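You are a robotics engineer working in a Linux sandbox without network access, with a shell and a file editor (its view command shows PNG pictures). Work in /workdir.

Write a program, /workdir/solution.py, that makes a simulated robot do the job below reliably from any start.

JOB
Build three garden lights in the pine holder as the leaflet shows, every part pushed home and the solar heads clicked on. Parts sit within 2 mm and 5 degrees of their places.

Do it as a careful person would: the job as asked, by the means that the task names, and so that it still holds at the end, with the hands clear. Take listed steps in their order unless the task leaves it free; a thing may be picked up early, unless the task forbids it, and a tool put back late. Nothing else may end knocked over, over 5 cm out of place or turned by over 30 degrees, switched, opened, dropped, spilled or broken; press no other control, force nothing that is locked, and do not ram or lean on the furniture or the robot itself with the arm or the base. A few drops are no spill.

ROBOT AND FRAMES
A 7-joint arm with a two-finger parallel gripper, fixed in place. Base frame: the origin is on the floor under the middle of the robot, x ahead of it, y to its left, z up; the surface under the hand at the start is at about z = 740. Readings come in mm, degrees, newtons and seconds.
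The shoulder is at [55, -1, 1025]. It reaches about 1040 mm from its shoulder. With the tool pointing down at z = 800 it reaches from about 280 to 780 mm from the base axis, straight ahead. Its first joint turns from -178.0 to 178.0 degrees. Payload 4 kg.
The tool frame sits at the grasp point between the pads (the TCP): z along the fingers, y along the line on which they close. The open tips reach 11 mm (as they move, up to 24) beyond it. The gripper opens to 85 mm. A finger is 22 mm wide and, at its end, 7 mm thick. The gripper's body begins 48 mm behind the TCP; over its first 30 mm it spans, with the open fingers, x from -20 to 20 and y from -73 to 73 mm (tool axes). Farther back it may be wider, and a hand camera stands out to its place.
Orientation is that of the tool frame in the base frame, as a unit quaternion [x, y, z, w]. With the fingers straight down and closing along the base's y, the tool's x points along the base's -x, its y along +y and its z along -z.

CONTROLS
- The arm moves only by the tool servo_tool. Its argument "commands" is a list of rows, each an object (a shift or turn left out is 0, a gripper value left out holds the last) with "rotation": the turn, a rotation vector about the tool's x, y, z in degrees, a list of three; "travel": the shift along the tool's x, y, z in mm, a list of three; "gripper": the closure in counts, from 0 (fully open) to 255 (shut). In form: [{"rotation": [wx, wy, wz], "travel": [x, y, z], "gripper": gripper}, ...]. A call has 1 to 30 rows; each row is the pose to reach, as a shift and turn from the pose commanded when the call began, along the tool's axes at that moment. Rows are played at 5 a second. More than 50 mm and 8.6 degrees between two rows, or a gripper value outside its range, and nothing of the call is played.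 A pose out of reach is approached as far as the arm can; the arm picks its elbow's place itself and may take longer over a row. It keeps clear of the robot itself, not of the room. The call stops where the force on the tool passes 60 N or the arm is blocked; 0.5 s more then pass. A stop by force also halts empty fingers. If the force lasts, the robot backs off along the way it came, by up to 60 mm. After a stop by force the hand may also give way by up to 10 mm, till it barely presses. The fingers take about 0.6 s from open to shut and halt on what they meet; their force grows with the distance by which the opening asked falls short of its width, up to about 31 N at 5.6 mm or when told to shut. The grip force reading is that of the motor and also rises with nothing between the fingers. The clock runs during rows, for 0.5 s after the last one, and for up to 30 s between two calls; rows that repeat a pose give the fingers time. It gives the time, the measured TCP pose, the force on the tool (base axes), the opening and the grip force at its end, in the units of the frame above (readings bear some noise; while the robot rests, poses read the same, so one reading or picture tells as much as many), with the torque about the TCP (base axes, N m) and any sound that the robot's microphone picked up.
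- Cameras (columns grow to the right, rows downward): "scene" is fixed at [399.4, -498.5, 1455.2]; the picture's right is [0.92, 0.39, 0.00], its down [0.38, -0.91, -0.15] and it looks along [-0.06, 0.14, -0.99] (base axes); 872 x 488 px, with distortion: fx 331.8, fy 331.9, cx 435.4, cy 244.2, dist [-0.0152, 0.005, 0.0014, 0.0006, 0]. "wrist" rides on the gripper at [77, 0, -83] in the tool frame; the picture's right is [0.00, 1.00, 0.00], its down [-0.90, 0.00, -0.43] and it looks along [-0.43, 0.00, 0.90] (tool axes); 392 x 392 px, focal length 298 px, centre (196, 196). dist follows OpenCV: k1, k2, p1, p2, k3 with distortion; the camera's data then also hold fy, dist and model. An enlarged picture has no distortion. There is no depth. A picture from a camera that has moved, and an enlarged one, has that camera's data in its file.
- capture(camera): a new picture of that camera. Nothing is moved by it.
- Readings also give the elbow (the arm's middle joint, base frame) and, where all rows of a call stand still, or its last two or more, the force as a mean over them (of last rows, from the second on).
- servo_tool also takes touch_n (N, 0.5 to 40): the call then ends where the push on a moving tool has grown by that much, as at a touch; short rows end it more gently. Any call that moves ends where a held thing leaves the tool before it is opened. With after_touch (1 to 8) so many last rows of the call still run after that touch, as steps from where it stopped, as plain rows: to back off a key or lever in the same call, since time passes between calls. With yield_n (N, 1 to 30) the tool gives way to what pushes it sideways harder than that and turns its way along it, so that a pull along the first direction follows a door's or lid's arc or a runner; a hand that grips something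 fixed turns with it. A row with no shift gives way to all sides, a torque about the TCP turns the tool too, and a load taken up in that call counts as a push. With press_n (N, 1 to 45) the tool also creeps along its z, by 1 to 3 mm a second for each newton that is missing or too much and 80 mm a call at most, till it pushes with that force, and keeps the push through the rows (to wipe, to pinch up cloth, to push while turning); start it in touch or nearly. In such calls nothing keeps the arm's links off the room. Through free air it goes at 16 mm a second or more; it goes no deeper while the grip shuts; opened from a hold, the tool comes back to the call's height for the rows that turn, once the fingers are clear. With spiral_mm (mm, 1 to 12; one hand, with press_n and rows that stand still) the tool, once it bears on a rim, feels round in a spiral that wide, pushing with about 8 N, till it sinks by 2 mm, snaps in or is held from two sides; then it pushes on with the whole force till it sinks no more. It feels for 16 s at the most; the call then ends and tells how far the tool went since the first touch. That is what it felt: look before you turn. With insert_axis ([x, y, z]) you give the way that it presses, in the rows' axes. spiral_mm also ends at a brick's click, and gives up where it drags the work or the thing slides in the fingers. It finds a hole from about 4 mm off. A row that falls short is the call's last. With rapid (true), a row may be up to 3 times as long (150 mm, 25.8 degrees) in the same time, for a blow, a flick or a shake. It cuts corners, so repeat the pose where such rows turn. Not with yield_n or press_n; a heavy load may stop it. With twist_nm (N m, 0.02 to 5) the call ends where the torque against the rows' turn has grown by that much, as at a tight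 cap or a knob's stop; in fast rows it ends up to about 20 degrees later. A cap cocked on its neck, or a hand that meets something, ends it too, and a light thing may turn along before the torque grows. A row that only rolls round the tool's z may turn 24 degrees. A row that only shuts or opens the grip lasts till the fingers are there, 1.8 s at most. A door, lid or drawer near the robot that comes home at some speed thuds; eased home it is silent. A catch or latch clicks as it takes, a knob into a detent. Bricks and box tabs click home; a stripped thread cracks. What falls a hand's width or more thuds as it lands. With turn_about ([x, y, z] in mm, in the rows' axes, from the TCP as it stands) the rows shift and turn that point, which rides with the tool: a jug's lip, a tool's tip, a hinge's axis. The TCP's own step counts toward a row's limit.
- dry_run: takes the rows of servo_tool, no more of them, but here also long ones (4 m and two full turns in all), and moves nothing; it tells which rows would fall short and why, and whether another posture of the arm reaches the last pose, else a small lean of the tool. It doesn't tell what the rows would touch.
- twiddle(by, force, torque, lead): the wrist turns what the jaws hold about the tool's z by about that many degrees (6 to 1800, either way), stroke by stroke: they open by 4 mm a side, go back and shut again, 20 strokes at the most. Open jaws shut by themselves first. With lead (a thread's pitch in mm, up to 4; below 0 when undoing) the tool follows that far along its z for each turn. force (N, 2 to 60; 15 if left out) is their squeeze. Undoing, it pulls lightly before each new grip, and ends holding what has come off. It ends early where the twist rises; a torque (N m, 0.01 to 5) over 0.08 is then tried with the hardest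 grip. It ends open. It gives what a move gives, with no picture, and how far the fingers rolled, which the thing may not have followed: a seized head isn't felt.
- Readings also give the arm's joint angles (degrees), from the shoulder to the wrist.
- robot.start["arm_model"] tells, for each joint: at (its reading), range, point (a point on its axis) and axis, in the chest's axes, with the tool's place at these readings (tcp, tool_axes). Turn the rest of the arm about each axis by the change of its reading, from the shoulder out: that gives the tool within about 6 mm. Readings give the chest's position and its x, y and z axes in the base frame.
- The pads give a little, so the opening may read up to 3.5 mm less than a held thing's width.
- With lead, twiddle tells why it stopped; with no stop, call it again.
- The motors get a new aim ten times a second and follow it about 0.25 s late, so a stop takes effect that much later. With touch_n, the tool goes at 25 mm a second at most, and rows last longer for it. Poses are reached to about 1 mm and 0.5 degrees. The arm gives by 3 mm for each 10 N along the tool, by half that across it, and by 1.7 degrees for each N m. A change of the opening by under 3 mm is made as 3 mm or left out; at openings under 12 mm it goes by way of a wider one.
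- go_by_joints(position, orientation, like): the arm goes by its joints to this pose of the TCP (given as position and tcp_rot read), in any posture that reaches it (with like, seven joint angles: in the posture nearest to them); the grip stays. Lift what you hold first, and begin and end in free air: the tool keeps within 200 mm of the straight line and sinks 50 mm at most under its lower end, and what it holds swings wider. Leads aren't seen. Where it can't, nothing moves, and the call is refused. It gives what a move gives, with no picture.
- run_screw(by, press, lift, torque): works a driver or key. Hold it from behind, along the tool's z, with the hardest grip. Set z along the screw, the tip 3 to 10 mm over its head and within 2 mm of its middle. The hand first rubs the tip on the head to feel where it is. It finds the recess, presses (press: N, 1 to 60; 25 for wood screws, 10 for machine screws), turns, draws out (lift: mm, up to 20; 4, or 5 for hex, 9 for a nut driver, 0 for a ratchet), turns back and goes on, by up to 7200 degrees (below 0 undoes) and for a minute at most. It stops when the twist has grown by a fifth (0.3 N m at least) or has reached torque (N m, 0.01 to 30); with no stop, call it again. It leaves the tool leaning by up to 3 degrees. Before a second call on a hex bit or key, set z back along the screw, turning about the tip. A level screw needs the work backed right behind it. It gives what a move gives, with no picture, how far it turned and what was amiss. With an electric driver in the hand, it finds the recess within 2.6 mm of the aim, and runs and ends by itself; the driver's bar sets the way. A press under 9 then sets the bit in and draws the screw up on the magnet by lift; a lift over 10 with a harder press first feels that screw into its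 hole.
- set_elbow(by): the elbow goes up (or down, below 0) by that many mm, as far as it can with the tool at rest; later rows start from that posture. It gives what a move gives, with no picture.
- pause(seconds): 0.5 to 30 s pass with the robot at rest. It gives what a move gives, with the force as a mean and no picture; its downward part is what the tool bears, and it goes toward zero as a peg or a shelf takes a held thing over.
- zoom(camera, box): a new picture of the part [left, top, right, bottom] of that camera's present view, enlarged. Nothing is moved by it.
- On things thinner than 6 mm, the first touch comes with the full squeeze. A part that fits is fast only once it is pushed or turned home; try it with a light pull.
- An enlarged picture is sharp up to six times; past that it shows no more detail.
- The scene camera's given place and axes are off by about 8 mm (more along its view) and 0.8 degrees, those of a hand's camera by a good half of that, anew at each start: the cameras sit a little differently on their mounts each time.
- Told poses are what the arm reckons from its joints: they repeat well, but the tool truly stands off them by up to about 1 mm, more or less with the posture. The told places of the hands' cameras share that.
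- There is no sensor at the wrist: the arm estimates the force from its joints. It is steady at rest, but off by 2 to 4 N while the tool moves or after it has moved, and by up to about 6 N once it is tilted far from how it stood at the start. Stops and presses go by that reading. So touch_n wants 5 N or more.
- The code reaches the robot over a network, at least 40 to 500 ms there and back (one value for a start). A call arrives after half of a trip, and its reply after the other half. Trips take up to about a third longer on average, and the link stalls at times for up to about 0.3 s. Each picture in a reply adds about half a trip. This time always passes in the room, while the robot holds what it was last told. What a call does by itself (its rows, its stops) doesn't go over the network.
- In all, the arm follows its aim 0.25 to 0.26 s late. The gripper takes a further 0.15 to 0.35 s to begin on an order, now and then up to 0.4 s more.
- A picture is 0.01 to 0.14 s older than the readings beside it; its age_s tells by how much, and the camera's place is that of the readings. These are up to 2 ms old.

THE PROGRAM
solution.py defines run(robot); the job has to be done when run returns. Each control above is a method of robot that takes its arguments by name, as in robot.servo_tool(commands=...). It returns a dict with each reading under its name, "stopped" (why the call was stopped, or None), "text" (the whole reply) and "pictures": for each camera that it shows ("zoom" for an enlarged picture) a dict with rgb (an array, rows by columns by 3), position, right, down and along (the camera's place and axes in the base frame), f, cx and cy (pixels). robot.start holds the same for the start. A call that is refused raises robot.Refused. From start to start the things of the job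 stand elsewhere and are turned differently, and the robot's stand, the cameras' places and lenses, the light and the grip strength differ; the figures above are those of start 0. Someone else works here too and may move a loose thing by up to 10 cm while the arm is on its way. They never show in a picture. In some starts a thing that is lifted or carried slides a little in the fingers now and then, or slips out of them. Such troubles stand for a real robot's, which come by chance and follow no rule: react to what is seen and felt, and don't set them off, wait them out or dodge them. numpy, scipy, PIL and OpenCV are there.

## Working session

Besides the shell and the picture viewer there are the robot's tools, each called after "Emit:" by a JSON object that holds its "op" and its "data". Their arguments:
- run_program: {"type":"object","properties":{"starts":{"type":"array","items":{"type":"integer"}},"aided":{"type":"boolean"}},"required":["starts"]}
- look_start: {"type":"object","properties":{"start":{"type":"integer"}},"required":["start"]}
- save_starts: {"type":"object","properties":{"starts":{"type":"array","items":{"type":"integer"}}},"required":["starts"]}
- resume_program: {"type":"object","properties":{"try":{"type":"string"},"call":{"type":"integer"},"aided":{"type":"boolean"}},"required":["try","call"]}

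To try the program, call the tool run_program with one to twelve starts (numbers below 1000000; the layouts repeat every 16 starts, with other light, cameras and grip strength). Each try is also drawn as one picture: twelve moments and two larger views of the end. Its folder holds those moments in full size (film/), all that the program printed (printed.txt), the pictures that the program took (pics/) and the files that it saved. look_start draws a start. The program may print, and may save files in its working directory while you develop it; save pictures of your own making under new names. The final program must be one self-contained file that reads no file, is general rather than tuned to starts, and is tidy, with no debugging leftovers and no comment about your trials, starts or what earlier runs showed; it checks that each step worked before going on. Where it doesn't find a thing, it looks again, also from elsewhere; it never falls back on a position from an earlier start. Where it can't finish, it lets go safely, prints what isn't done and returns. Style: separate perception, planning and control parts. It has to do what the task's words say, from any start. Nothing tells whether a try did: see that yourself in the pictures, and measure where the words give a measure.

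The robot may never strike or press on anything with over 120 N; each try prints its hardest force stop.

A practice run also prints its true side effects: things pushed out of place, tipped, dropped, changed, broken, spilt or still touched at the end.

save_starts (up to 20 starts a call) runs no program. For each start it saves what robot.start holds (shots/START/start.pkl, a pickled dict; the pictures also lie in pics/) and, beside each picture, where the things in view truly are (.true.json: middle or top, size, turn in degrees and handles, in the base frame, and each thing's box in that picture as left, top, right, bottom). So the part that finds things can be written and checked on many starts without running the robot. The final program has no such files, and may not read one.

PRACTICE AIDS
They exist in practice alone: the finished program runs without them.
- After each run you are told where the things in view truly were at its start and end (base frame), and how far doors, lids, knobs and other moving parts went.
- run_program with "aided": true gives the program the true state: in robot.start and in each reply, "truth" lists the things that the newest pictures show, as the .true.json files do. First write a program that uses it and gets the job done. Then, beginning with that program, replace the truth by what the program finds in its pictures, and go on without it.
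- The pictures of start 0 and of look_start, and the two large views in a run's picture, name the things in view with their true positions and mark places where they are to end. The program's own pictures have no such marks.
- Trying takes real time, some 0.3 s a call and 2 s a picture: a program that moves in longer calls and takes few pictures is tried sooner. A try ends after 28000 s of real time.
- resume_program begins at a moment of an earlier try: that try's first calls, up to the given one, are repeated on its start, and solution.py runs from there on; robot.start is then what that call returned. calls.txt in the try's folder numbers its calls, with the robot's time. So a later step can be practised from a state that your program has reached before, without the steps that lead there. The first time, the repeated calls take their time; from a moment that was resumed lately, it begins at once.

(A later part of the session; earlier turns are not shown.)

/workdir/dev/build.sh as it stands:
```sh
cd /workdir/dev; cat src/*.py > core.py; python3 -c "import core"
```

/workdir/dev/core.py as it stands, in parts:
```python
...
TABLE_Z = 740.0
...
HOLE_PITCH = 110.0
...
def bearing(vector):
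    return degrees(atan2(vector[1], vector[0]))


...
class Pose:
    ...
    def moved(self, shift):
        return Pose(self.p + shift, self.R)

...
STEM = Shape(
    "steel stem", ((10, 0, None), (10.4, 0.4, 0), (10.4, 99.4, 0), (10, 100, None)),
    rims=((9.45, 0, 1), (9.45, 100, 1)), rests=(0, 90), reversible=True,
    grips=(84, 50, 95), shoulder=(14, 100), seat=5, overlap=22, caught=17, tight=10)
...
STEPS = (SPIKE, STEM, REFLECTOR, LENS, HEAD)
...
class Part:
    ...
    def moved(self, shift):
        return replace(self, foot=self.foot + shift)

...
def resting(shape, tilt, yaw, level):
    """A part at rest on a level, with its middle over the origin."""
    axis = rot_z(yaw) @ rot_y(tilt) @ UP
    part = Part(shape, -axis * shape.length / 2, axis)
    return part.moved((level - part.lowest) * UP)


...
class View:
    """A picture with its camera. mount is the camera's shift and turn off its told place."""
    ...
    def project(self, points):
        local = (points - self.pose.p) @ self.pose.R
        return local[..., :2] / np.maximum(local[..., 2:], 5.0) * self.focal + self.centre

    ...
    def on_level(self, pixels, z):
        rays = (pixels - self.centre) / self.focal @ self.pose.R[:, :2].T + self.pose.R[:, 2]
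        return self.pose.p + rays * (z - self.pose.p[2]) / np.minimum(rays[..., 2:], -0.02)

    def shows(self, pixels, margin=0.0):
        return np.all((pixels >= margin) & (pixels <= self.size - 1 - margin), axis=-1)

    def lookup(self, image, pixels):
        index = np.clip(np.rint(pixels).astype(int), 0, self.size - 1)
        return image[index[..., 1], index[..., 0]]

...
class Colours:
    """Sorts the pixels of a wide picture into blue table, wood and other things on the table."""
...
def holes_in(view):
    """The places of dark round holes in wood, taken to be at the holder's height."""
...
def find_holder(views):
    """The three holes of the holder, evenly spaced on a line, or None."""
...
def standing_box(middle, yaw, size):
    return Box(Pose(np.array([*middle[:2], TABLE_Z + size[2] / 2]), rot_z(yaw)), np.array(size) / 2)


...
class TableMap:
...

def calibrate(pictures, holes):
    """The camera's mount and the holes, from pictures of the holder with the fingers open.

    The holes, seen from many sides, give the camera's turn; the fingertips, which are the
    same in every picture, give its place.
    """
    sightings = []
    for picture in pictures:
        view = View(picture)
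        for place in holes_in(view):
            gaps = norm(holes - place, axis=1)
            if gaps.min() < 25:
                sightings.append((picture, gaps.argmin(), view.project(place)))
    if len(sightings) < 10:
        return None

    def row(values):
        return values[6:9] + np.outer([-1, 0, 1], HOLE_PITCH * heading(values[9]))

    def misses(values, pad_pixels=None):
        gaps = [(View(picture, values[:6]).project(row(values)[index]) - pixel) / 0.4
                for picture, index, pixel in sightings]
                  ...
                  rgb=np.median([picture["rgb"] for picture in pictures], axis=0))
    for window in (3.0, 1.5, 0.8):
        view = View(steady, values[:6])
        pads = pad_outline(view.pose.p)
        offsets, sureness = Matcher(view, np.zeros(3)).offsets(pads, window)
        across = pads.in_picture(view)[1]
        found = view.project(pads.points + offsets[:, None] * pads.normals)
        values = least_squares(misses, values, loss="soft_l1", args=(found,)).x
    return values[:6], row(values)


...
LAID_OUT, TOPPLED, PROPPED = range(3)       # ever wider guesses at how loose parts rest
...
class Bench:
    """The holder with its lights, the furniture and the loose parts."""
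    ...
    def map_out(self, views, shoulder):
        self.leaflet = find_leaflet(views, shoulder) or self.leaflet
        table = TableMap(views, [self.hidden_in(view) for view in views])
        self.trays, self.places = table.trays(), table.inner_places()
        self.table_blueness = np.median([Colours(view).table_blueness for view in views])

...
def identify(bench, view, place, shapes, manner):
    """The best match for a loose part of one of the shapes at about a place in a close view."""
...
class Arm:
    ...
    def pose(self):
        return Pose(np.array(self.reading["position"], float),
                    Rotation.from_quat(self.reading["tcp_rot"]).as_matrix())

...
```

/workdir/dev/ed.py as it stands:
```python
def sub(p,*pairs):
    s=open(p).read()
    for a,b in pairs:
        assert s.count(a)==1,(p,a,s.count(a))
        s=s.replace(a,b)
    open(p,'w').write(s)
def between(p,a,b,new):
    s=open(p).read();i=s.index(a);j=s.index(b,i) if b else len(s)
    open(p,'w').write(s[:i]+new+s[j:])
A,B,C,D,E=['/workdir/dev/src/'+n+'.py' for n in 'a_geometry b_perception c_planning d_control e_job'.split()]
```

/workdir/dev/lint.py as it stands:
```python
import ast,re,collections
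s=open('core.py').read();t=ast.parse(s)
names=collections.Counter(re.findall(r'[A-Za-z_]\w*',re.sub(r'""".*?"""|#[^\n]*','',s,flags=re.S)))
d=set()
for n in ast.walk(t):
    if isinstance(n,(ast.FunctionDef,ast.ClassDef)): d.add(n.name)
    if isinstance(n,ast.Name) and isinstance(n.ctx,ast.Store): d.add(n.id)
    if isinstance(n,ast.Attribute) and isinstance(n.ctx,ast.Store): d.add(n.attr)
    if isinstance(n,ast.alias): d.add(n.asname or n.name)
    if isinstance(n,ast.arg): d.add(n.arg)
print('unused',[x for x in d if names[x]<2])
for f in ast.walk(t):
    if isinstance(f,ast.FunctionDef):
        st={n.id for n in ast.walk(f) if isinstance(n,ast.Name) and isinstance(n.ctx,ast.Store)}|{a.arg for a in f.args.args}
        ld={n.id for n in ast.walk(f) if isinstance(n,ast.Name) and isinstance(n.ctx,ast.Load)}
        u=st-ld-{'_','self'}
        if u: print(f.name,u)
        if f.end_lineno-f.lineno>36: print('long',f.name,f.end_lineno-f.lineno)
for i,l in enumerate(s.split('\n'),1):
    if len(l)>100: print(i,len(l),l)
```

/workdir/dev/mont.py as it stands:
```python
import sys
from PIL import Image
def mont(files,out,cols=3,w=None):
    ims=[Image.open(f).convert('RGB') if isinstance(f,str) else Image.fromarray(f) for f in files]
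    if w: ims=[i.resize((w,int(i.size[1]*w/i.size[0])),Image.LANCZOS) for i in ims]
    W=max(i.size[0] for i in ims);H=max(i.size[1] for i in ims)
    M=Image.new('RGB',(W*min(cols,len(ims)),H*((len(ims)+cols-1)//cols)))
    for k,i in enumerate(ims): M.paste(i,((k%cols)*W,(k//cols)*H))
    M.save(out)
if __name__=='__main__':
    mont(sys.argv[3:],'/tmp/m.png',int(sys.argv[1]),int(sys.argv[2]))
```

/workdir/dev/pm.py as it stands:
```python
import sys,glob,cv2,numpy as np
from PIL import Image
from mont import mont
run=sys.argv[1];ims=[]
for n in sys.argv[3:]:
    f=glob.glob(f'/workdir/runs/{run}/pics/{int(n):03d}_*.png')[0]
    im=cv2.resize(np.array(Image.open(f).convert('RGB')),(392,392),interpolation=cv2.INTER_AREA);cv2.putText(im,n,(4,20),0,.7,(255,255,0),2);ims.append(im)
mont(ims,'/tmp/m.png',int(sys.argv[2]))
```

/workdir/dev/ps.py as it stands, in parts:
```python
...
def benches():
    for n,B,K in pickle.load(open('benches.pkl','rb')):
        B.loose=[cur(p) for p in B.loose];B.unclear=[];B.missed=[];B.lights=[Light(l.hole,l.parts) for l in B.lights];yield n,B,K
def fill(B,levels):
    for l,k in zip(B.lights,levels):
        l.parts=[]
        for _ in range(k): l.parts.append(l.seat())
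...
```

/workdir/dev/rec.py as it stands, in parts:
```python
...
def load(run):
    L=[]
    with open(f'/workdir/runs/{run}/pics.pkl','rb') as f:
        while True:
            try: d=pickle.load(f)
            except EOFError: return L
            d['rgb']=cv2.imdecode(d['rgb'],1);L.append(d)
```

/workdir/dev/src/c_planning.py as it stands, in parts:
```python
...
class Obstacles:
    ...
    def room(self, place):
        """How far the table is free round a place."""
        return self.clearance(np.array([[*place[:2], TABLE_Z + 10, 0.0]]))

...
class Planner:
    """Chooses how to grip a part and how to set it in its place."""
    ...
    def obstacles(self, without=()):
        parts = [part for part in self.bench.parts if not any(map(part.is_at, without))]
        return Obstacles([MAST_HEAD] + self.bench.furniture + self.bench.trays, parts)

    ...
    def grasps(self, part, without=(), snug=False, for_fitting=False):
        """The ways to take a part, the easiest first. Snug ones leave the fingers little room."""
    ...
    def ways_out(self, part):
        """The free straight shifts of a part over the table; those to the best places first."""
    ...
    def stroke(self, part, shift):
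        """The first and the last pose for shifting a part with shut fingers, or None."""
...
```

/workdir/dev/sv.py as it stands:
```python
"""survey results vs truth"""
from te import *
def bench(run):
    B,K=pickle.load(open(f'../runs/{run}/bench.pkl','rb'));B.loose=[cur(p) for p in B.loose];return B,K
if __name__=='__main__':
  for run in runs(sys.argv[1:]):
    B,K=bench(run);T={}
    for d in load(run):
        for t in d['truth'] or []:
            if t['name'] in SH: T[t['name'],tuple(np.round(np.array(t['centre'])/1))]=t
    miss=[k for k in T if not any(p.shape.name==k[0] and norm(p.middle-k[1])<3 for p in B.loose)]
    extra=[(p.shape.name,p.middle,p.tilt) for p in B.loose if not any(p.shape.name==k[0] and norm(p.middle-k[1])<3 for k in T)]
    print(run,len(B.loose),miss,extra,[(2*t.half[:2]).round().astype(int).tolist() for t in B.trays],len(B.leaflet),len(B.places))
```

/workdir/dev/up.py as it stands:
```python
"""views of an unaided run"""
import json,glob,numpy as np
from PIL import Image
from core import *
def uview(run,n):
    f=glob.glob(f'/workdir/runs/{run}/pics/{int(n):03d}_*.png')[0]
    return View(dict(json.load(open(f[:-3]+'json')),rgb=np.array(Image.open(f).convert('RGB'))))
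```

View /workdir/runs/037_start152/film.png

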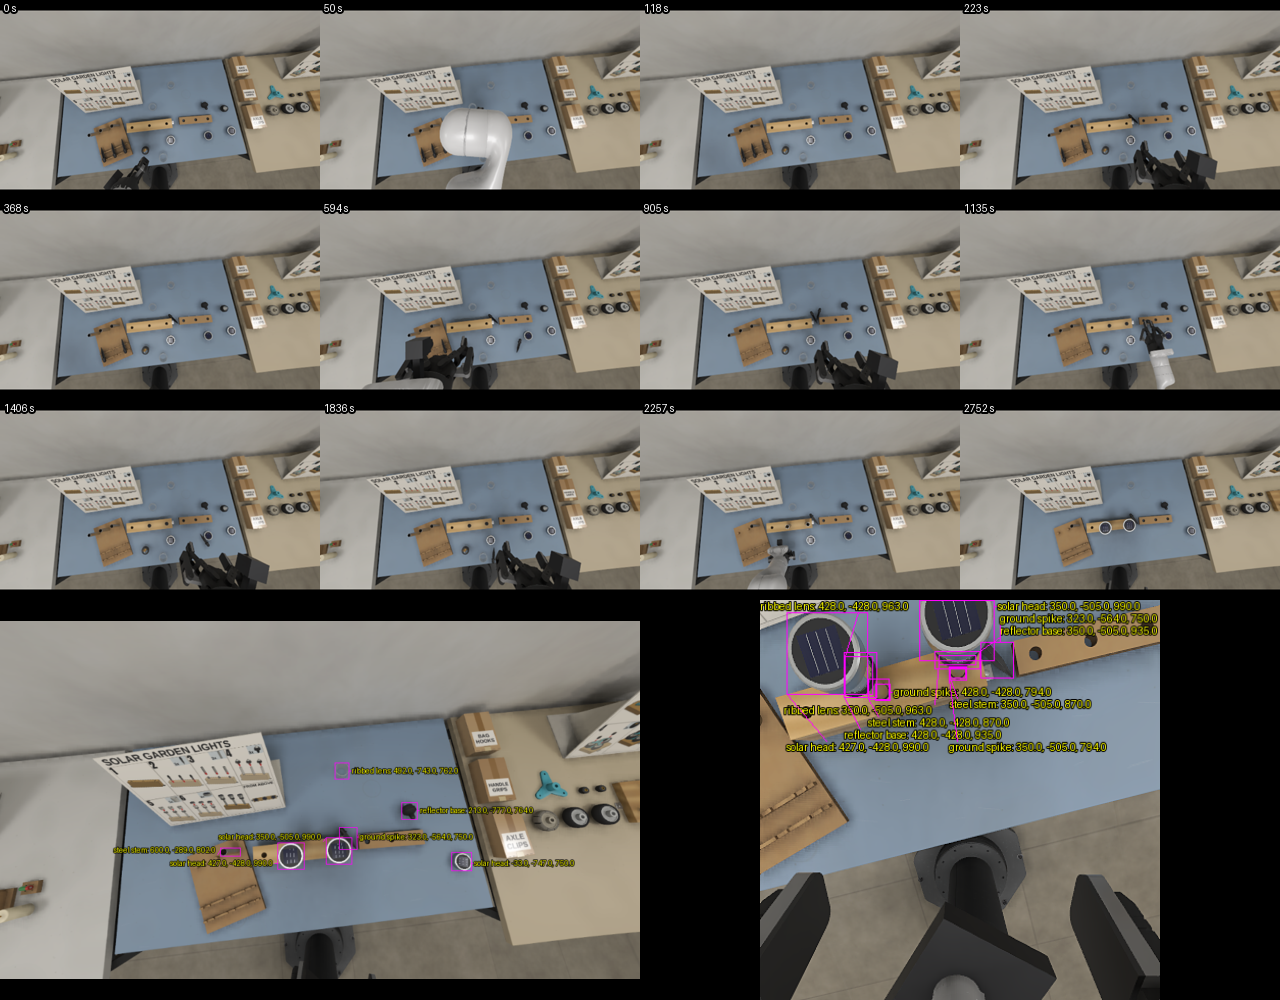

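```bash
cd /workdir/dev; cat > h1.py <<'E'
from up import *
np.set_printoptions(precision=1,suppress=True,linewidth=200)
V=[uview('037_start152',n) for n in (6,10,14,17,21,25,29,33)]
for v in V: print(v.pose.p,[h[:2].round(1).tolist() for h in holes_in(v)])
h=find_holder(V[:5]);print(h);print(calibrate([v.picture for v in V],h))
E
python3 h1.py; python3 pm.py 037_start152 4 6 10 14 17 21 25 29 33
```

```text
[ 624.4   16.5 1279.9] [[664.7, -185.8], [626.5, -254.0]]
[ 581.8 -216.  1280.1] [[674.1, -157.9], [596.9, -292.0], [498.7, -348.2], [418.4, -427.5]]
[ 448.7 -411.3 1279.9] [[616.5, -270.1], [278.9, -575.1], [345.7, -501.9], [655.0, -203.2], [425.8, -423.0], [506.2, -343.5]]
[ 246.4 -534.1 1279.7] [[150.7, -692.0], [207.9, -639.2], [265.2, -586.5], [354.1, -500.5], [434.4, -421.4]]
[  11.2 -564.1 1279.7] [[133.3, -696.8], [190.8, -644.1], [248.3, -591.3]]
[ 250.5 -561.9 1067. ] [[263.1, -595.0], [354.6, -508.1], [436.8, -427.0], [519.3, -345.7]]
[ 355.1 -502.8 1094.3] [[223.3, -630.0], [277.8, -580.0], [350.3, -501.4], [432.3, -420.8]]
[ 458.2 -439.4 1067.1] [[426.4, -424.7], [344.2, -505.8], [291.7, -571.7], [237.5, -621.5], [183.2, -671.5]]
[[ 278.9 -575.1  815. ]
 [ 354.1 -500.5  815. ]
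 [ 434.4 -421.4  815. ]]
(array([ 3.2, -2.6, 12.3,  0.2,  0. , -0.4]), array([[ 273.6, -586. ,  813.9],
       [ 350.4, -507.2,  813.9],
       [ 427.2, -428.5,  813.9]]))
```

View /tmp/m.png

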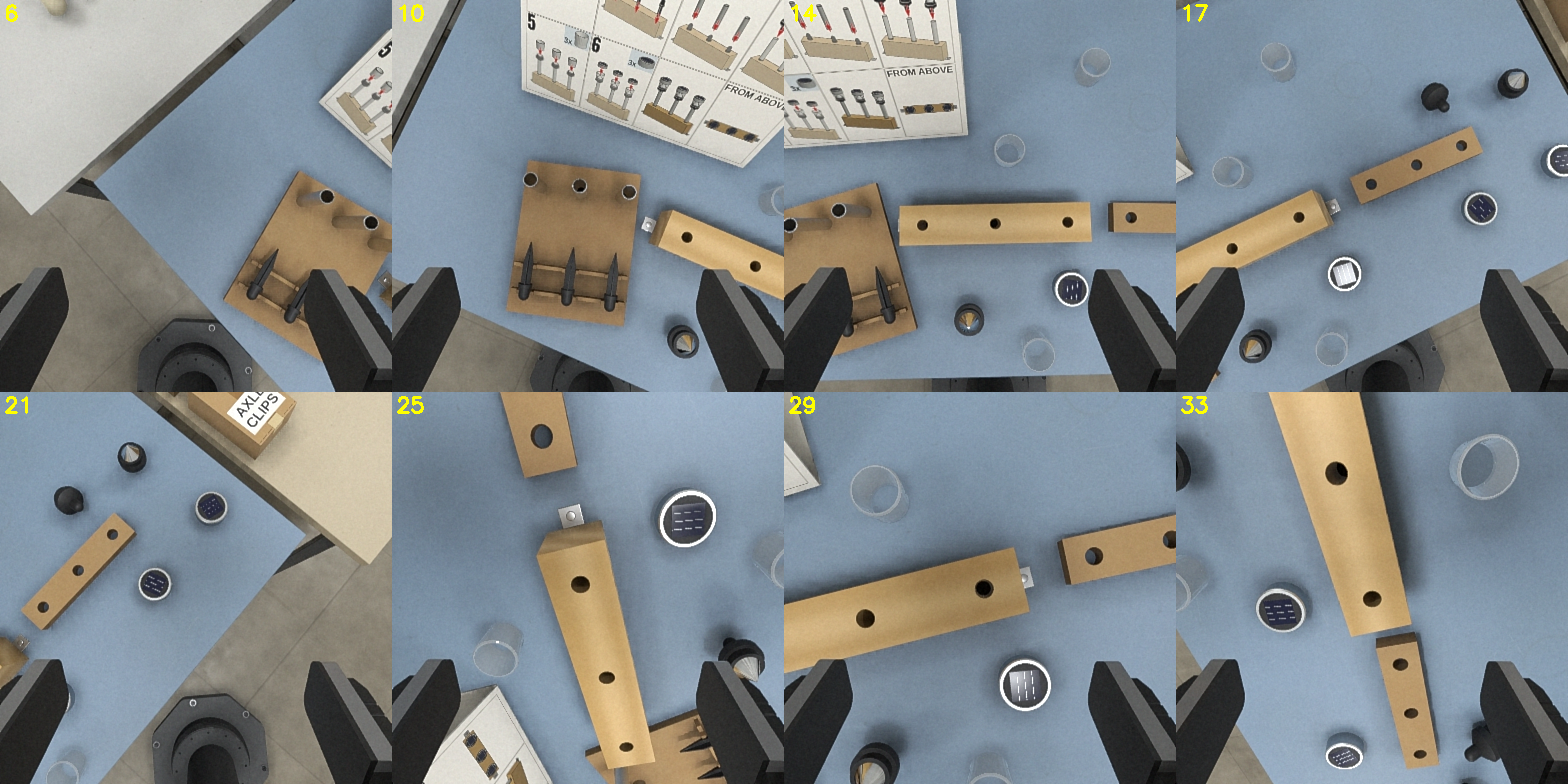

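```bash
cd /workdir/dev; python3 - <<'EOF'
from ed import *
between(B,'def find_holder(views):','def standing_box(','''def find_holder(views):
    """The three holes of the holder, evenly spaced along one piece of wood, or None."""
    colours = [Colours(view) for view in views]

    def is_one_piece(row):
        table = wood = 0
        for view, seen in zip(views, colours):
            pixels = view.project(np.linspace(row[0], row[2], 100))
            pixels = pixels[view.shows(pixels)]
            table += view.lookup(seen.table, pixels).sum()
            wood += view.lookup(seen.wood, pixels).sum()
        return table < 0.03 * wood

    def error(row):
        first, middle, last = row
        return abs(norm(last - first) - 2 * HOLE_PITCH) + norm((first + last) / 2 - middle)

    places = [hole for view in views for hole in holes_in(view)]
    rows = [np.array([a, middle, b]) for a, b in combinations(places, 2) for middle in places]
    return min((row for row in rows if error(row) < 10 and is_one_piece(row)), key=error,
               default=None)


''')
EOF
./build.sh; cat > h2.py <<'E'
"""holder rows over all stored runs: table share of true and false rows, calibration residuals"""
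from up import *
import sys,os,pickle
np.set_printoptions(precision=1,suppress=True,linewidth=200)
out=[]
for i,d in enumerate(sorted(glob.glob('../runs/0[123]*'))):
    run=os.path.basename(d)
    if int(run[:3])<17 or int(run[:3]) in(33,36) or i%2!=int(sys.argv[1]): continue
    ns=sorted(int(os.path.basename(f).split('_')[0]) for f in glob.glob(d+'/pics/*_wrist.png'))[1:9]
    if len(ns)<8: continue
    V=[uview(run,n) for n in ns];C=[Colours(v) for v in V]
    h=find_holder(V[:5])
    if h is None: print(run,'none');continue
    c=calibrate([v.picture for v in V],h)
    if c is None: print(run,'nocal');continue
    m,H=c;res=[[],[],[]]
    for v in V:
        for p in holes_in(v):
            g=norm(h-p,axis=1)
            if g.min()<25: res[g.argmin()].append(norm(View(v.picture,m).project(H[g.argmin()])-v.project(p)))
    places=[p for v in V[:5] for p in holes_in(v)];rows=[]
    for a,b in combinations(places,2):
        for mid in places:
            e=abs(norm(a-b)-220)+norm((a+b)/2-mid)
            if e<14:
                t=w=0
                for v,s in zip(V[:5],C):
                    px=v.project(np.linspace(a,b,100));px=px[v.shows(px)];t+=v.lookup(s.table,px).sum();w+=v.lookup(s.wood,px).sum()
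                rows.append((norm(mid-H[1])<25,e,t/max(w,1)))
    out.append((run,H,m,[len(r) for r in res],max(np.median(r) for r in res),max(max(r) for r in res),rows))
pickle.dump(out,open(f'/tmp/h{sys.argv[1]}.pkl','wb'))
E
time (python3 h2.py 0 & python3 h2.py 1; wait); python3 - <<'E'
import pickle,numpy as np,collections
np.set_printoptions(precision=2,suppress=True,linewidth=200)
O=pickle.load(open('/tmp/h0.pkl','rb'))+pickle.load(open('/tmp/h1.pkl','rb'));print(len(O))
print('least sightings',collections.Counter(min(o[3]) for o in O),'total',min(sum(o[3]) for o in O))
print('median res',np.percentile([o[4] for o in O],[50,90,100]),'max res',np.percentile([o[5] for o in O],[50,90,100]))
print('best true err',np.percentile([min(r[1] for r in o[6] if r[0]) for o in O],[50,90,100]),'true table share',np.percentile([r[2] for o in O for r in o[6] if r[0]],[50,99,100]))
F=[(r[2],r[1],o[0]) for o in O for r in o[6] if not r[0]];print(len(F),[(round(float(a),2),round(float(b),1),c) for a,b,c in sorted(F)[:6]],sorted({int(f[2].split('start')[1])%16 for f in F}))
L=collections.defaultdict(list)
for o in O: L[int(o[0].split('start')[1])%16].append(o[1][1])
print({k:round(float(np.ptp(v,axis=0).max()),1) for k,v in sorted(L.items())}, 'mount max',np.abs([o[2] for o in O]).max(0))
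E
```

```text
Still running in the background as job /tmp/bash_jobs.1000/32b645153d67 (pid 14413).
```

View /workdir/runs/037_start150/film.png

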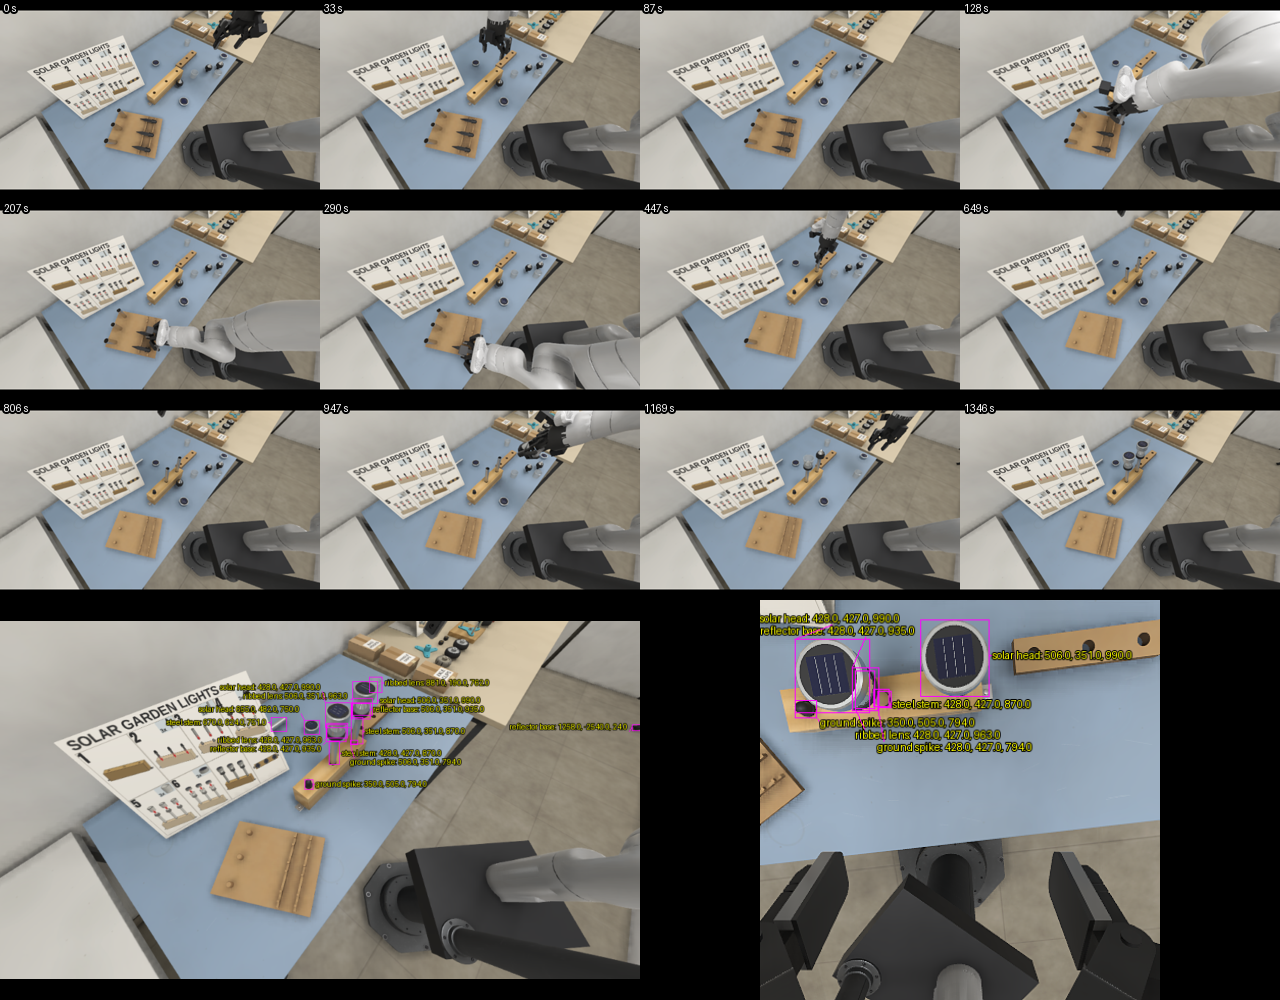

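```bash
cd /workdir/dev; nproc; uptime; cat /tmp/bash_jobs.1000/32b645153d67/stdout; ls ../runs/037_start150/pics/*.png | xargs -n1 basename | sort -n | sed -E 's/_zoom.png/z/; s/_wrist.png/W/' | sed -n '30,140p' | tr '\n' ' '
```

```text
2
 19:30:21 up 18:15,  0 users,  load average: 3.69, 3.37, 2.19
066z 067z 068z 072W 073z 080z 098z 103z 113z 126z 143z 155z 160z 172z 184z 197z 209z 213z 227z 239z 242z 254z 258z 266W 267z 268z 272z 286z 291z 294z 317z 320z 332z 336z 339z 361z 367z 370W 371z 372z 377z 380W 381z 382z 387z 390W 391z 392z 397z 400W 401z 402z 407z 410W 411z 412z 417z 420W 421z 422z 427z 430W 431z 432z 436z 440W 441z 442z 446z 449W 450z 451z 456z 459W 460z 461z 472z 483z 487z 504W 505z 506z 510z 522z 526z 531z 552z 556z 568z 572z 576z 598z 604z 615z 619z 624z 643z 648z 657z 661z 666z 687z 693z 704z 708z 712z 729z 734z 744z 748z 752z 
```

```bash
cd /workdir/dev; python3 pm.py 037_start150 4 258 266 267 268 487 504 505 506; cat dr.py; cat dr.sh; cat /tmp/bash_jobs.1000/32b645153d67/stdout
```

```text
"""offline: planning after a part has come to rest at a random place"""
from ps import *
import copy as cp
def cases(count):
    rng=np.random.default_rng(1);BS=list(benches())
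    for c in range(count):
        n,B0,K=BS[c%16];B=cp.copy(B0);B.lights=[Light(l.hole) for l in B0.lights]
        i=rng.integers(5);shape=STEPS[i];k=rng.integers(3)
        same=[p for p in B0.loose if p.shape is shape];org=same[rng.integers(3)]
        lv=[i+1]*3;lv[k]=i;fill(B,lv)
        B.loose=[p for p in B0.loose if STEPS.index(p.shape)>i]
        ob=Planner(K,B).obstacles()
        while True:
            u=max(0,rng.uniform(-.3,.9));xy=(org.middle*(1-u)+B.lights[k].hole*u+rng.normal(0,50,3))*LEVEL
            tops=[t.top for t in B.trays if t.margin(xy)>15];level=max(tops,default=TABLE_Z)
            tl=[t for t in shape.rests if t>0 or shape in(LENS,HEAD)]
            p=resting(shape,tl[rng.integers(len(tl))],rng.uniform(0,360),level).moved(xy)
            r=p.rings(16);pts=np.concatenate([r[1:]*s+r[:-1]*(1-s) for s in np.linspace(0,1,6)]).reshape(-1,3)
            if ob.clearance(np.column_stack([pts,0*pts[:,0]]))>-.01: break
        B.loose.append(p);yield c,n,B,K,p
def solve(B,K,p):
    P=Planner(K,B);out=[];light=P.next_light();need=light.needs
    for _ in range(7):
        g=P.next_grasp(light)
        if g is None: return False,out
        s=g.part.shape;B.loose=[o for o in B.loose if norm(o.middle-g.part.middle)>1]
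        se=P.seating(g.held,light) if s is need else None
        if se is None or se.cost==np.inf:
            h=P.lay_overs(g.held.shape,light)(g.held);out.append(f'[{s.name[-4:]} g{g.cost:.0f} l{h.cost:.0f} t{h.part.tilt:.0f}]')
            if h.cost==np.inf: return False,out
            B.note(h.part)
        else: return True,out+[f'{g.cost:.0f}/{se.cost:.0f}']
    return False,out
if __name__=='__main__':
    sel=eval(sys.argv[1])
    for c,n,B,K,p in cases(max(sel)+1):
        if c not in sel: continue
        h=((p.middle-B.holder.pose.p)@B.holder.pose.R)[:2].round().astype(int).tolist()
        nb=min([norm((o.middle-p.middle)[:2]) for o in B.loose if o is not p],default=999)
        tr=max(t.margin(p.middle) for t in B.trays);ng=len(Planner(K,B).grasps(p))
        t=time.process_time();ok,out=solve(B,K,p)
        print(c,'ok' if ok else 'FAIL',f'L{n}',p.shape.name[-4:],f't{p.tilt:.0f} r{norm((p.middle-K.shoulder)[:2]):.0f} a{wrap(bearing(p.axis)-bearing(p.middle-K.shoulder)):.0f} h{h} ah{wrap(bearing(p.axis)-B.yaw):.0f} nb{nb:.0f} tray{tr:.0f} ng{ng}',*out,f'{time.process_time()-t:.0f}s',flush=True)
export OMP_NUM_THREADS=1 OPENBLAS_NUM_THREADS=1; python3 dr.py "list($1)[0::2]" > /tmp/d1.txt 2>&1 & python3 dr.py "list($1)[1::2]" > /tmp/d2.txt 2>&1; wait; sort -n /tmp/d1.txt /tmp/d2.txt > /tmp/d.txt; grep -c ' ok ' /tmp/d.txt; grep -v ' ok ' /tmp/d.txt
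```

View /tmp/m.png

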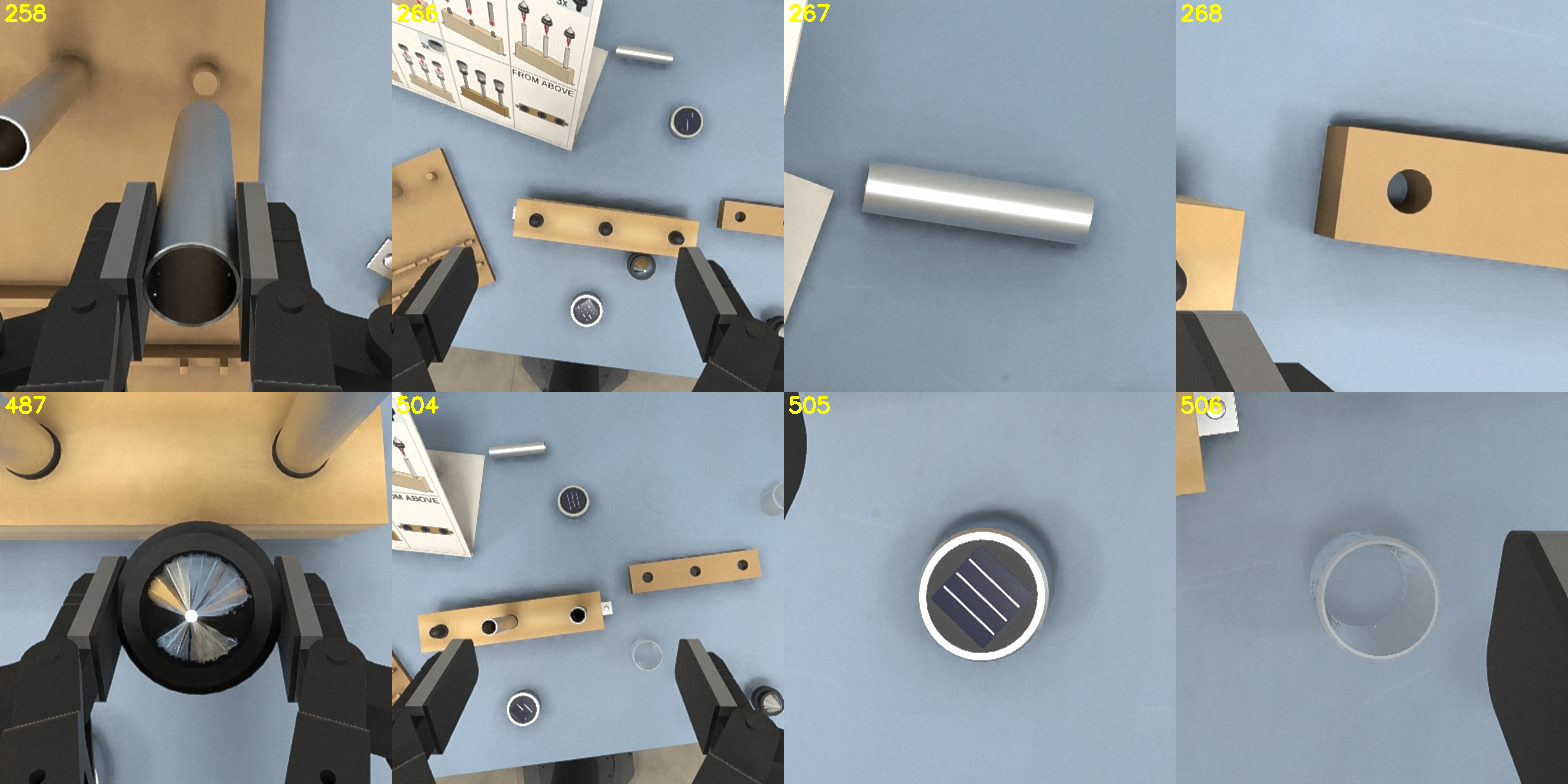

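```bash
cd /workdir/dev; export OMP_NUM_THREADS=1 OPENBLAS_NUM_THREADS=1; cat > c150.py <<'E'
from ps import *
n,B,K=[b for b in benches() if b[0]==6][0]
fill(B,(2,2,1));B.loose=[p for p in B.loose if STEPS.index(p.shape)>1]
p=resting(STEM,90,-47,TABLE_Z).moved(np.array([670,624,0.]));B.loose.append(p);P=Planner(K,B)
print([l.hole for l in B.lights],'r',norm((p.middle-K.shoulder)[:2]),len(P.grasps(p,snug=True)),'room',P.obstacles([p]).room(p.middle))
W=P.ways_out(p);print(len(W))
for s in W[::2]:
    g=len(P.grasps(p.moved(s),[p],snug=True));st=P.stroke(p,s)
    print(round(bearing(s)),round(norm(s)),'r',round(norm((p.middle+s-K.shoulder)[:2])),'grasps',g,'stroke',st and dbg.fmt(st[0]))
E
timeout 400 python3 c150.py | head -50; cat /tmp/bash_jobs.1000/32b645153d67/stdout
```

```text
[array([350.4, 505.4, 815.3]), array([428.1, 427.6, 815.3]), array([505.8, 349.7, 815.3])] r 872.6259221453372 0 room 57.08837724963375
64
-25 130 r 924 grasps 0 stroke None
-15 130 r 943 grasps 0 stroke None
-120 230 r 652 grasps 21 stroke None
-130 230 r 644 grasps 8 stroke None
-135 230 r 643 grasps 4 stroke None
-40 230 r 919 grasps 0 stroke None
-35 230 r 938 grasps 0 stroke None
-45 230 r 900 grasps 0 stroke None
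-55 60 r 864 grasps 0 stroke None
-50 60 r 869 grasps 0 stroke None
-45 60 r 874 grasps 0 stroke None
-40 60 r 879 grasps 0 stroke None
-70 60 r 848 grasps 0 stroke None
-30 60 r 889 grasps 0 stroke None
-75 60 r 844 grasps 0 stroke None
-20 60 r 899 grasps 0 stroke <[628.  613.8 768.7] yaw70 lean45>
-15 60 r 904 grasps 0 stroke <[632.9 609.1 768.7] yaw75 lean45>
-85 60 r 835 grasps 0 stroke None
-55 130 r 858 grasps 0 stroke None
-5 60 r 912 grasps 0 stroke None
0 60 r 916 grasps 0 stroke None
-125 60 r 813 grasps 0 stroke <[686.6 635.6 768.7] yaw55 lean45>
-120 60 r 815 grasps 0 stroke <[687.6 640.4 768.7] yaw60 lean45>
-60 230 r 840 grasps 0 stroke None
-115 60 r 816 grasps 0 stroke <[686.1 641.9 768.7] yaw65 lean45>
-135 130 r 743 grasps 6 stroke None
-65 130 r 836 grasps 0 stroke None
-70 130 r 825 grasps 0 stroke None
-70 230 r 800 grasps 0 stroke None
-75 230 r 781 grasps 8 stroke None
-125 130 r 745 grasps 6 stroke <[686.6 635.6 768.7] yaw55 lean45>
-120 130 r 747 grasps 6 stroke <[687.6 640.4 768.7] yaw60 lean45>
```

```bash
cd /workdir/dev; export OMP_NUM_THREADS=1 OPENBLAS_NUM_THREADS=1; cat /tmp/bash_jobs.1000/32b645153d67/stdout; sed -n 322,345p ../runs/037_start150/calls.txt | tr '\n' ';'; cat > c150.py <<'E'
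from ps import *
from up import uview
import os
n,B0,K=[b for b in benches() if b[0]==6][0];run='037_start150'
ns=sorted(int(os.path.basename(f).split('_')[0]) for f in glob.glob(f'../runs/{run}/pics/*_wrist.png'))[1:9]
V=[uview(run,n) for n in ns];m,H=calibrate([v.picture for v in V],find_holder(V[:5]))
B=Bench(H);B.map_out([View(v.picture,m) for v in V[:5]],K.shoulder)
print(B.leaflet[1].pose.p,B0.leaflet[1].pose.p,K.shoulder,len(B.places),len(B0.places))
fill(B,(2,2,1) if H[0][0]>H[2][0] else (1,2,2));B.loose=[p for p in B0.loose if STEPS.index(p.shape)>1]
x=identify(B,View(uview(run,371).picture,m),np.array([670,624,750.]),[STEM],TOPPLED);p=x.part;print(dbg.fmt(x));B.loose.append(p);P=Planner(K,B)
pickle.dump((B,K,p),open('/tmp/c150.pkl','wb'))
W=P.ways_out(p);print(len(W))
for s in W:
    if bearing(s)>-100: continue
    g=len(P.grasps(p.moved(s),[p],snug=True));st=P.stroke(p,s)
    print(round(bearing(s)),round(norm(s)),'r',round(norm((p.middle+s-K.shoulder)[:2])),'grasps',g,'stroke',st and dbg.fmt(st[0]))
E
timeout 400 python3 c150.py | head -50
```

```text
127
least sightings Counter({4: 67, 5: 44, 6: 14, 3: 2}) total 13
median res [0.2  0.33 0.81] max res [0.4  0.61 2.51]
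best true err [1.34 3.49 6.65] true table share [0. 0. 0.]
32 [(0.14, 10.6, '018_start56'), (0.14, 13.5, '018_start56'), (0.15, 13.4, '019_start72'), (0.15, 10.6, '018_start56'), (0.15, 13.7, '018_start56'), (0.18, 13.5, '025_start88')] [8]
{0: 3.1, 1: 3.1, 2: 2.3, 3: 3.6, 4: 2.2, 5: 2.3, 6: 3.7, 7: 2.7, 8: 3.9, 9: 2.7, 10: 3.5, 11: 2.4, 12: 2.9, 13: 3.7, 14: 2.9, 15: 3.4} mount max [ 6.36  6.83 12.29  1.07  1.03  0.83]
322 539.1 s pause;323 539.2 s capture;324 539.6 s zoom;325 542.8 s zoom;326 562.8 s servo_tool;327 564.8 s go_by_joints;328 565.9 s pause;329 566.0 s zoom;330 568.2 s go_by_joints;331 569.4 s pause;332 569.5 s capture;333 570.0 s zoom;334 574.4 s zoom;335 605.9 s servo_tool;336 607.8 s go_by_joints;337 609.0 s pause;338 609.1 s zoom;339 611.3 s go_by_joints;340 612.4 s pause;341 612.6 s capture;342 613.0 s zoom;343 617.9 s zoom;344 649.5 s servo_tool;345 651.4 s go_by_joints;Traceback (most recent call last):
  File "/workdir/dev/c150.py", line 7, in <module>
    B=Bench(H);B.map_out([View(v.picture,m) for v in V[:5]],K.shoulder)
               ~~~~~~~~~^^^^^^^^^^^^^^^^^^^^^^^^^^^^^^^^^^^^^^^^^^^^^^^
  File "/workdir/dev/core.py", line 971, in map_out
    table = TableMap(views, [self.hidden_in(view) for view in views])
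                             ~~~~~~~~~~~~~~^^^^^^
  File "/workdir/dev/core.py", line 965, in hidden_in
    lumps = [box.corners() for box in self.furniture] + view.picture["fingers"]
                                                        ~~~~~~~~~~~~^^^^^^^^^^^
KeyError: 'fingers'
```

```bash
cd /workdir/dev; export OMP_NUM_THREADS=1 OPENBLAS_NUM_THREADS=1; python3 - <<'EOF'
from ed import *
sub(B,("return table < 0.03 * wood","return table < 0.05 * wood"),("if error(row) < 10 and","if error(row) < 13 and"),
('''def calibrate(pictures, holes):
    """The camera's mount and the holes, from pictures of the holder with the fingers open.
''','''def hole_sightings(pictures, holes):
    """The picture, the hole's number and the pixel for each time that one of the holes is seen."""
    for picture in pictures:
        view = View(picture)
        for place in holes_in(view):
            gaps = norm(holes - place, axis=1)
            if gaps.min() < 25:
                yield picture, gaps.argmin(), view.project(place)


def calibrate(pictures, holes):
    """The camera's mount and the holes, from pictures with the fingers open; None if they disagree.
'''),
('''    sightings = []
    for picture in pictures:
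        view = View(picture)
        for place in holes_in(view):
            gaps = norm(holes - place, axis=1)
            if gaps.min() < 25:
                sightings.append((picture, gaps.argmin(), view.project(place)))
    if len(sightings)''','''    sightings = list(hole_sightings(pictures, holes))
    if len(sightings)'''),
('''    return values[:6], row(values)
''','''    agreed = np.percentile(np.abs(misses(values)), 90) < 4
    return (values[:6], row(values)) if agreed else None
'''))
EOF
./build.sh; python3 lint.py; cat > h3.py <<'E'
from up import *
import core,os,pickle
p0=np.percentile
def spy(a,q,*k,**kk):
    r=p0(a,q,*k,**kk)
    if np.isscalar(q) and q==90: print('   p90 %.2f'%r,end='')
    return r
np.percentile=spy
O=pickle.load(open('/tmp/h0.pkl','rb'))+pickle.load(open('/tmp/h1.pkl','rb'))
for run in [o[0] for o in sorted(O,key=lambda o:-o[4])[:4]+sorted(O,key=lambda o:-o[5])[:3]]+['037_start152']:
    ns=sorted(int(os.path.basename(f).split('_')[0]) for f in glob.glob(f'../runs/{run}/pics/*_wrist.png'))[1:9]
    V=[uview(run,n) for n in ns];print('',run,calibrate([v.picture for v in V],find_holder(V[:5])) is not None)
print(' wrong row',calibrate([v.picture for v in V],np.array([[278.9,-575.1,815],[354.1,-500.5,815],[434.4,-421.4,815]])))
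E
python3 h3.py; sed -i "s/rgb=np.array(Image.open(f).convert('RGB'))))/fingers=[],rgb=np.array(Image.open(f).convert('RGB'))))/" up.py; timeout 400 python3 c150.py | head -50
```

```text
unused []
   p90 2.62 019_start62 True
   p90 1.63 035_start147 True
   p90 2.07 027_start92 True
   p90 1.45 018_start48 True
   p90 2.62 019_start62 True
   p90 2.07 027_start92 True
   p90 1.45 018_start48 True
   p90 0.85 037_start152 True
   p90 9.92 wrong row None
[469.4 816.8 800. ] [466.3 821.6 800. ] [  60.     0.  1024.8] 596 604
q0.00NoneTraceback (most recent call last):
  File "/workdir/dev/c150.py", line 12, in <module>
    W=P.ways_out(p);print(len(W))
  File "/workdir/dev/core.py", line 1636, in ways_out
    obstacles = self.obstacles([part])
  File "/workdir/dev/core.py", line 1446, in obstacles
    parts = [part for part in self.bench.parts if not any(map(part.is_at, without))]
                                                      ~~~^^^^^^^^^^^^^^^^^^^^^^^^^^
  File "/workdir/dev/core.py", line 250, in is_at
    return norm(self.middle - other.middle) < 20
                              ^^^^^^^^^^^^
AttributeError: 'NoneType' object has no attribute 'middle'
```

```bash
cd /workdir/dev; export OMP_NUM_THREADS=1 OPENBLAS_NUM_THREADS=1; sed -i 's/np.abs(misses(values)), 90) < 4/np.abs(misses(values)), 90) < 6/' src/b_perception.py; ./build.sh; sed -i 's/uview(run,371)/uview(run,372)/' c150.py; timeout 400 python3 c150.py 2>&1| head -40
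```

```text
[469.4 816.8 800. ] [466.3 821.6 800. ] [  60.     0.  1024.8] 596 604
q0.00None
Traceback (most recent call last):
  File "/workdir/dev/c150.py", line 12, in <module>
    W=P.ways_out(p);print(len(W))
  File "/workdir/dev/core.py", line 1636, in ways_out
    obstacles = self.obstacles([part])
  File "/workdir/dev/core.py", line 1446, in obstacles
    parts = [part for part in self.bench.parts if not any(map(part.is_at, without))]
                                                      ~~~^^^^^^^^^^^^^^^^^^^^^^^^^^
  File "/workdir/dev/core.py", line 250, in is_at
    return norm(self.middle - other.middle) < 20
                              ^^^^^^^^^^^^
AttributeError: 'NoneType' object has no attribute 'middle'
```

```bash
cd /workdir/dev; export OMP_NUM_THREADS=1 OPENBLAS_NUM_THREADS=1; python3 pm.py 037_start150 4 370 371 372 381; python3 - <<'E'
from up import *
for n in (267,371,372,381,382):
    v=uview('037_start150',n);print(n,v.on_level(v.size/2,750.).round(),v.project(np.array([670,624,750.])).round())
E
```

```text
267 [668. 629. 750.] [206. 202.]
371 [431. 337. 750.] [ 184. -645.]
372 [609. 305. 750.] [-168. -437.]
381 [432. 337. 750.] [ 180. -646.]
382 [610. 305. 750.] [-172. -438.]
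```

View /tmp/m.png

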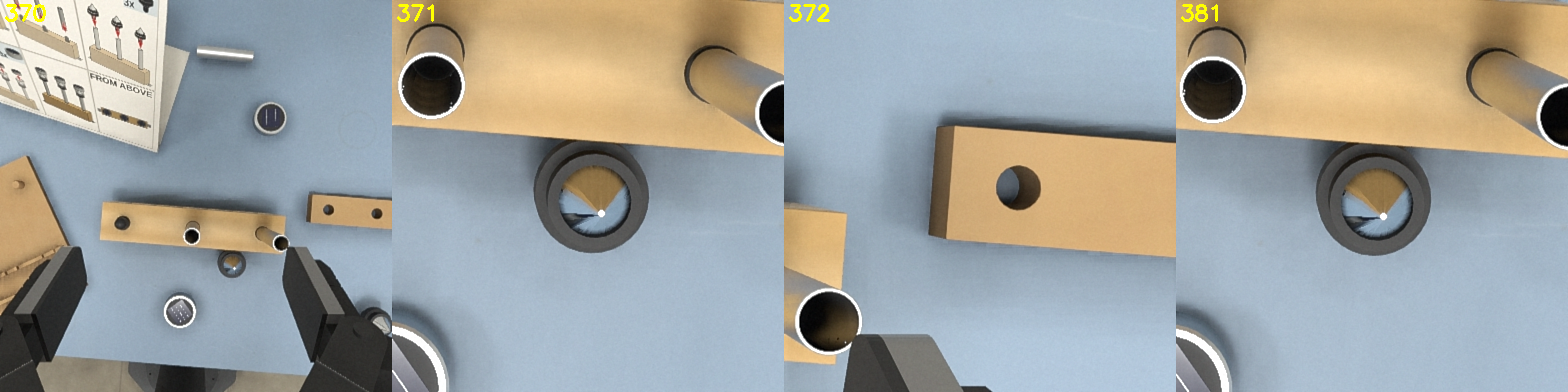

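```bash
cd /workdir/dev; export OMP_NUM_THREADS=1 OPENBLAS_NUM_THREADS=1; sed -i 's/uview(run,372)/uview(run,267)/' c150.py; timeout 400 python3 c150.py 2>&1| head -40; cat jam2.py; sed -n 1,30p jam.py
```

```text
[469.4 816.8 800. ] [466.3 821.6 800. ] [  60.     0.  1024.8] 596 604
q0.62<stem m[669.9 623.3 750.4] t90.0 y130>
65
-120 230 r 652 grasps 21 stroke None
-125 230 r 646 grasps 8 stroke None
-130 230 r 643 grasps 8 stroke None
-135 230 r 642 grasps 4 stroke None
-140 230 r 644 grasps 8 stroke None
-115 230 r 660 grasps 95 stroke None
-145 230 r 647 grasps 4 stroke None
-125 60 r 813 grasps 0 stroke <[686.6 634.9 768.7] yaw55 lean45>
-135 130 r 742 grasps 6 stroke None
-100 60 r 823 grasps 0 stroke <[681.5 648.7 768.7] yaw80 lean45>
-120 60 r 814 grasps 0 stroke <[687.5 639.8 768.7] yaw60 lean45>
-105 60 r 820 grasps 0 stroke <[682.7 643.8 768.7] yaw75 lean45>
-115 60 r 816 grasps 0 stroke <[686.  641.3 768.7] yaw65 lean45>
-110 60 r 818 grasps 0 stroke <[684.4 642.6 768.7] yaw70 lean45>
-130 130 r 743 grasps 2 stroke None
-125 130 r 744 grasps 5 stroke None
-120 130 r 747 grasps 6 stroke None
-115 130 r 751 grasps 6 stroke None
from jam import *
import os
SEL=[19,73,79,84,87,115,118,135,144,149,156,180,199,200,213,224,268,269,292,321,330,340,349,353,355,399,403,421,452,459,465,468,485]
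if len(sys.argv)>2: SEL=eval(sys.argv[2])
def stored():
    if not os.path.exists('jams.pkl'): pickle.dump([x for x in jams(500) if x[0] in SEL],open('jams.pkl','wb'))
    for c,n,B,K,p in pickle.load(open('jams.pkl','rb')):
        B.loose=[cur(q) for q in B.loose]
        for l in B.lights: l.parts=[cur(q) for q in l.parts]
        if c in SEL: yield c,n,B,K,B.loose[-1]
for j,(c,n,B,K,p) in enumerate(stored()):
    if j%2!=int(sys.argv[1]): continue
    P=Planner(K,B);t=time.process_time();s=P.next_stroke(P.next_light());t=time.process_time()-t;o=f'ways{len(P.ways_out(p))}';txt=tell(c,n,B,K,p)
    if s:
        d=s[1].p-s[0].p;q=p.moved(d);B.loose[-1]=q
        o+=f' d{(d@B.holder.pose.R)[:2].round()} {dbg.fmt(s[0]).split("]")[1]} grasps {len(P.grasps(q,snug=True))}'
    print(txt,'|',o,f'{t:.0f}s',flush=True)
"""offline: parts that have rolled until they touch something; keeps those without a grasp"""
from dr import *
def skin(p):
    r=p.rings(16);pts=np.concatenate([r[1:]*s+r[:-1]*(1-s) for s in np.linspace(0,1,6)]).reshape(-1,3);return np.column_stack([pts,0*pts[:,0]])
def jams(count):
    rng=np.random.default_rng(2)
    for c,n,B,K,p in cases(count):
        B.loose.pop();ob=Obstacles(B.furniture+B.trays,[]);ob2=Obstacles([],B.loose)
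        d=heading(bearing(p.axis)+rng.choice([90,-90])) if p.is_lying else heading(rng.uniform(0,360))
        if p.lowest>741: continue
        for s in range(150):
            q=p.moved(d)
            if ob2.clearance(skin(q))<0: break
            if ob.clearance(skin(q))<0: B.loose.append(p);yield c,n,B,K,p;break
            p=q
def tell(c,n,B,K,p):
    h=((p.middle-B.holder.pose.p)@B.holder.pose.R)[:2].round().astype(int).tolist()
    return f'{c} L{n} {p.shape.name[-4:]} t{p.tilt:.0f} r{norm((p.middle-K.shoulder)[:2]):.0f} h{h} ah{wrap(bearing(p.axis)-B.yaw):.0f} tray{max(t.margin(p.middle) for t in B.trays):.0f} leaf{Obstacles(B.leaflet,[]).clearance(skin(p)):.0f}'
if __name__=='__main__':
    N=0
    for j,(c,n,B,K,p) in enumerate(jams(500)):
        if j%2!=int(sys.argv[1]): continue
        N+=1
        if not Planner(K,B).grasps(p,B.loose,snug=True): print(tell(c,n,B,K,p),flush=True)
    print('of',N)
```

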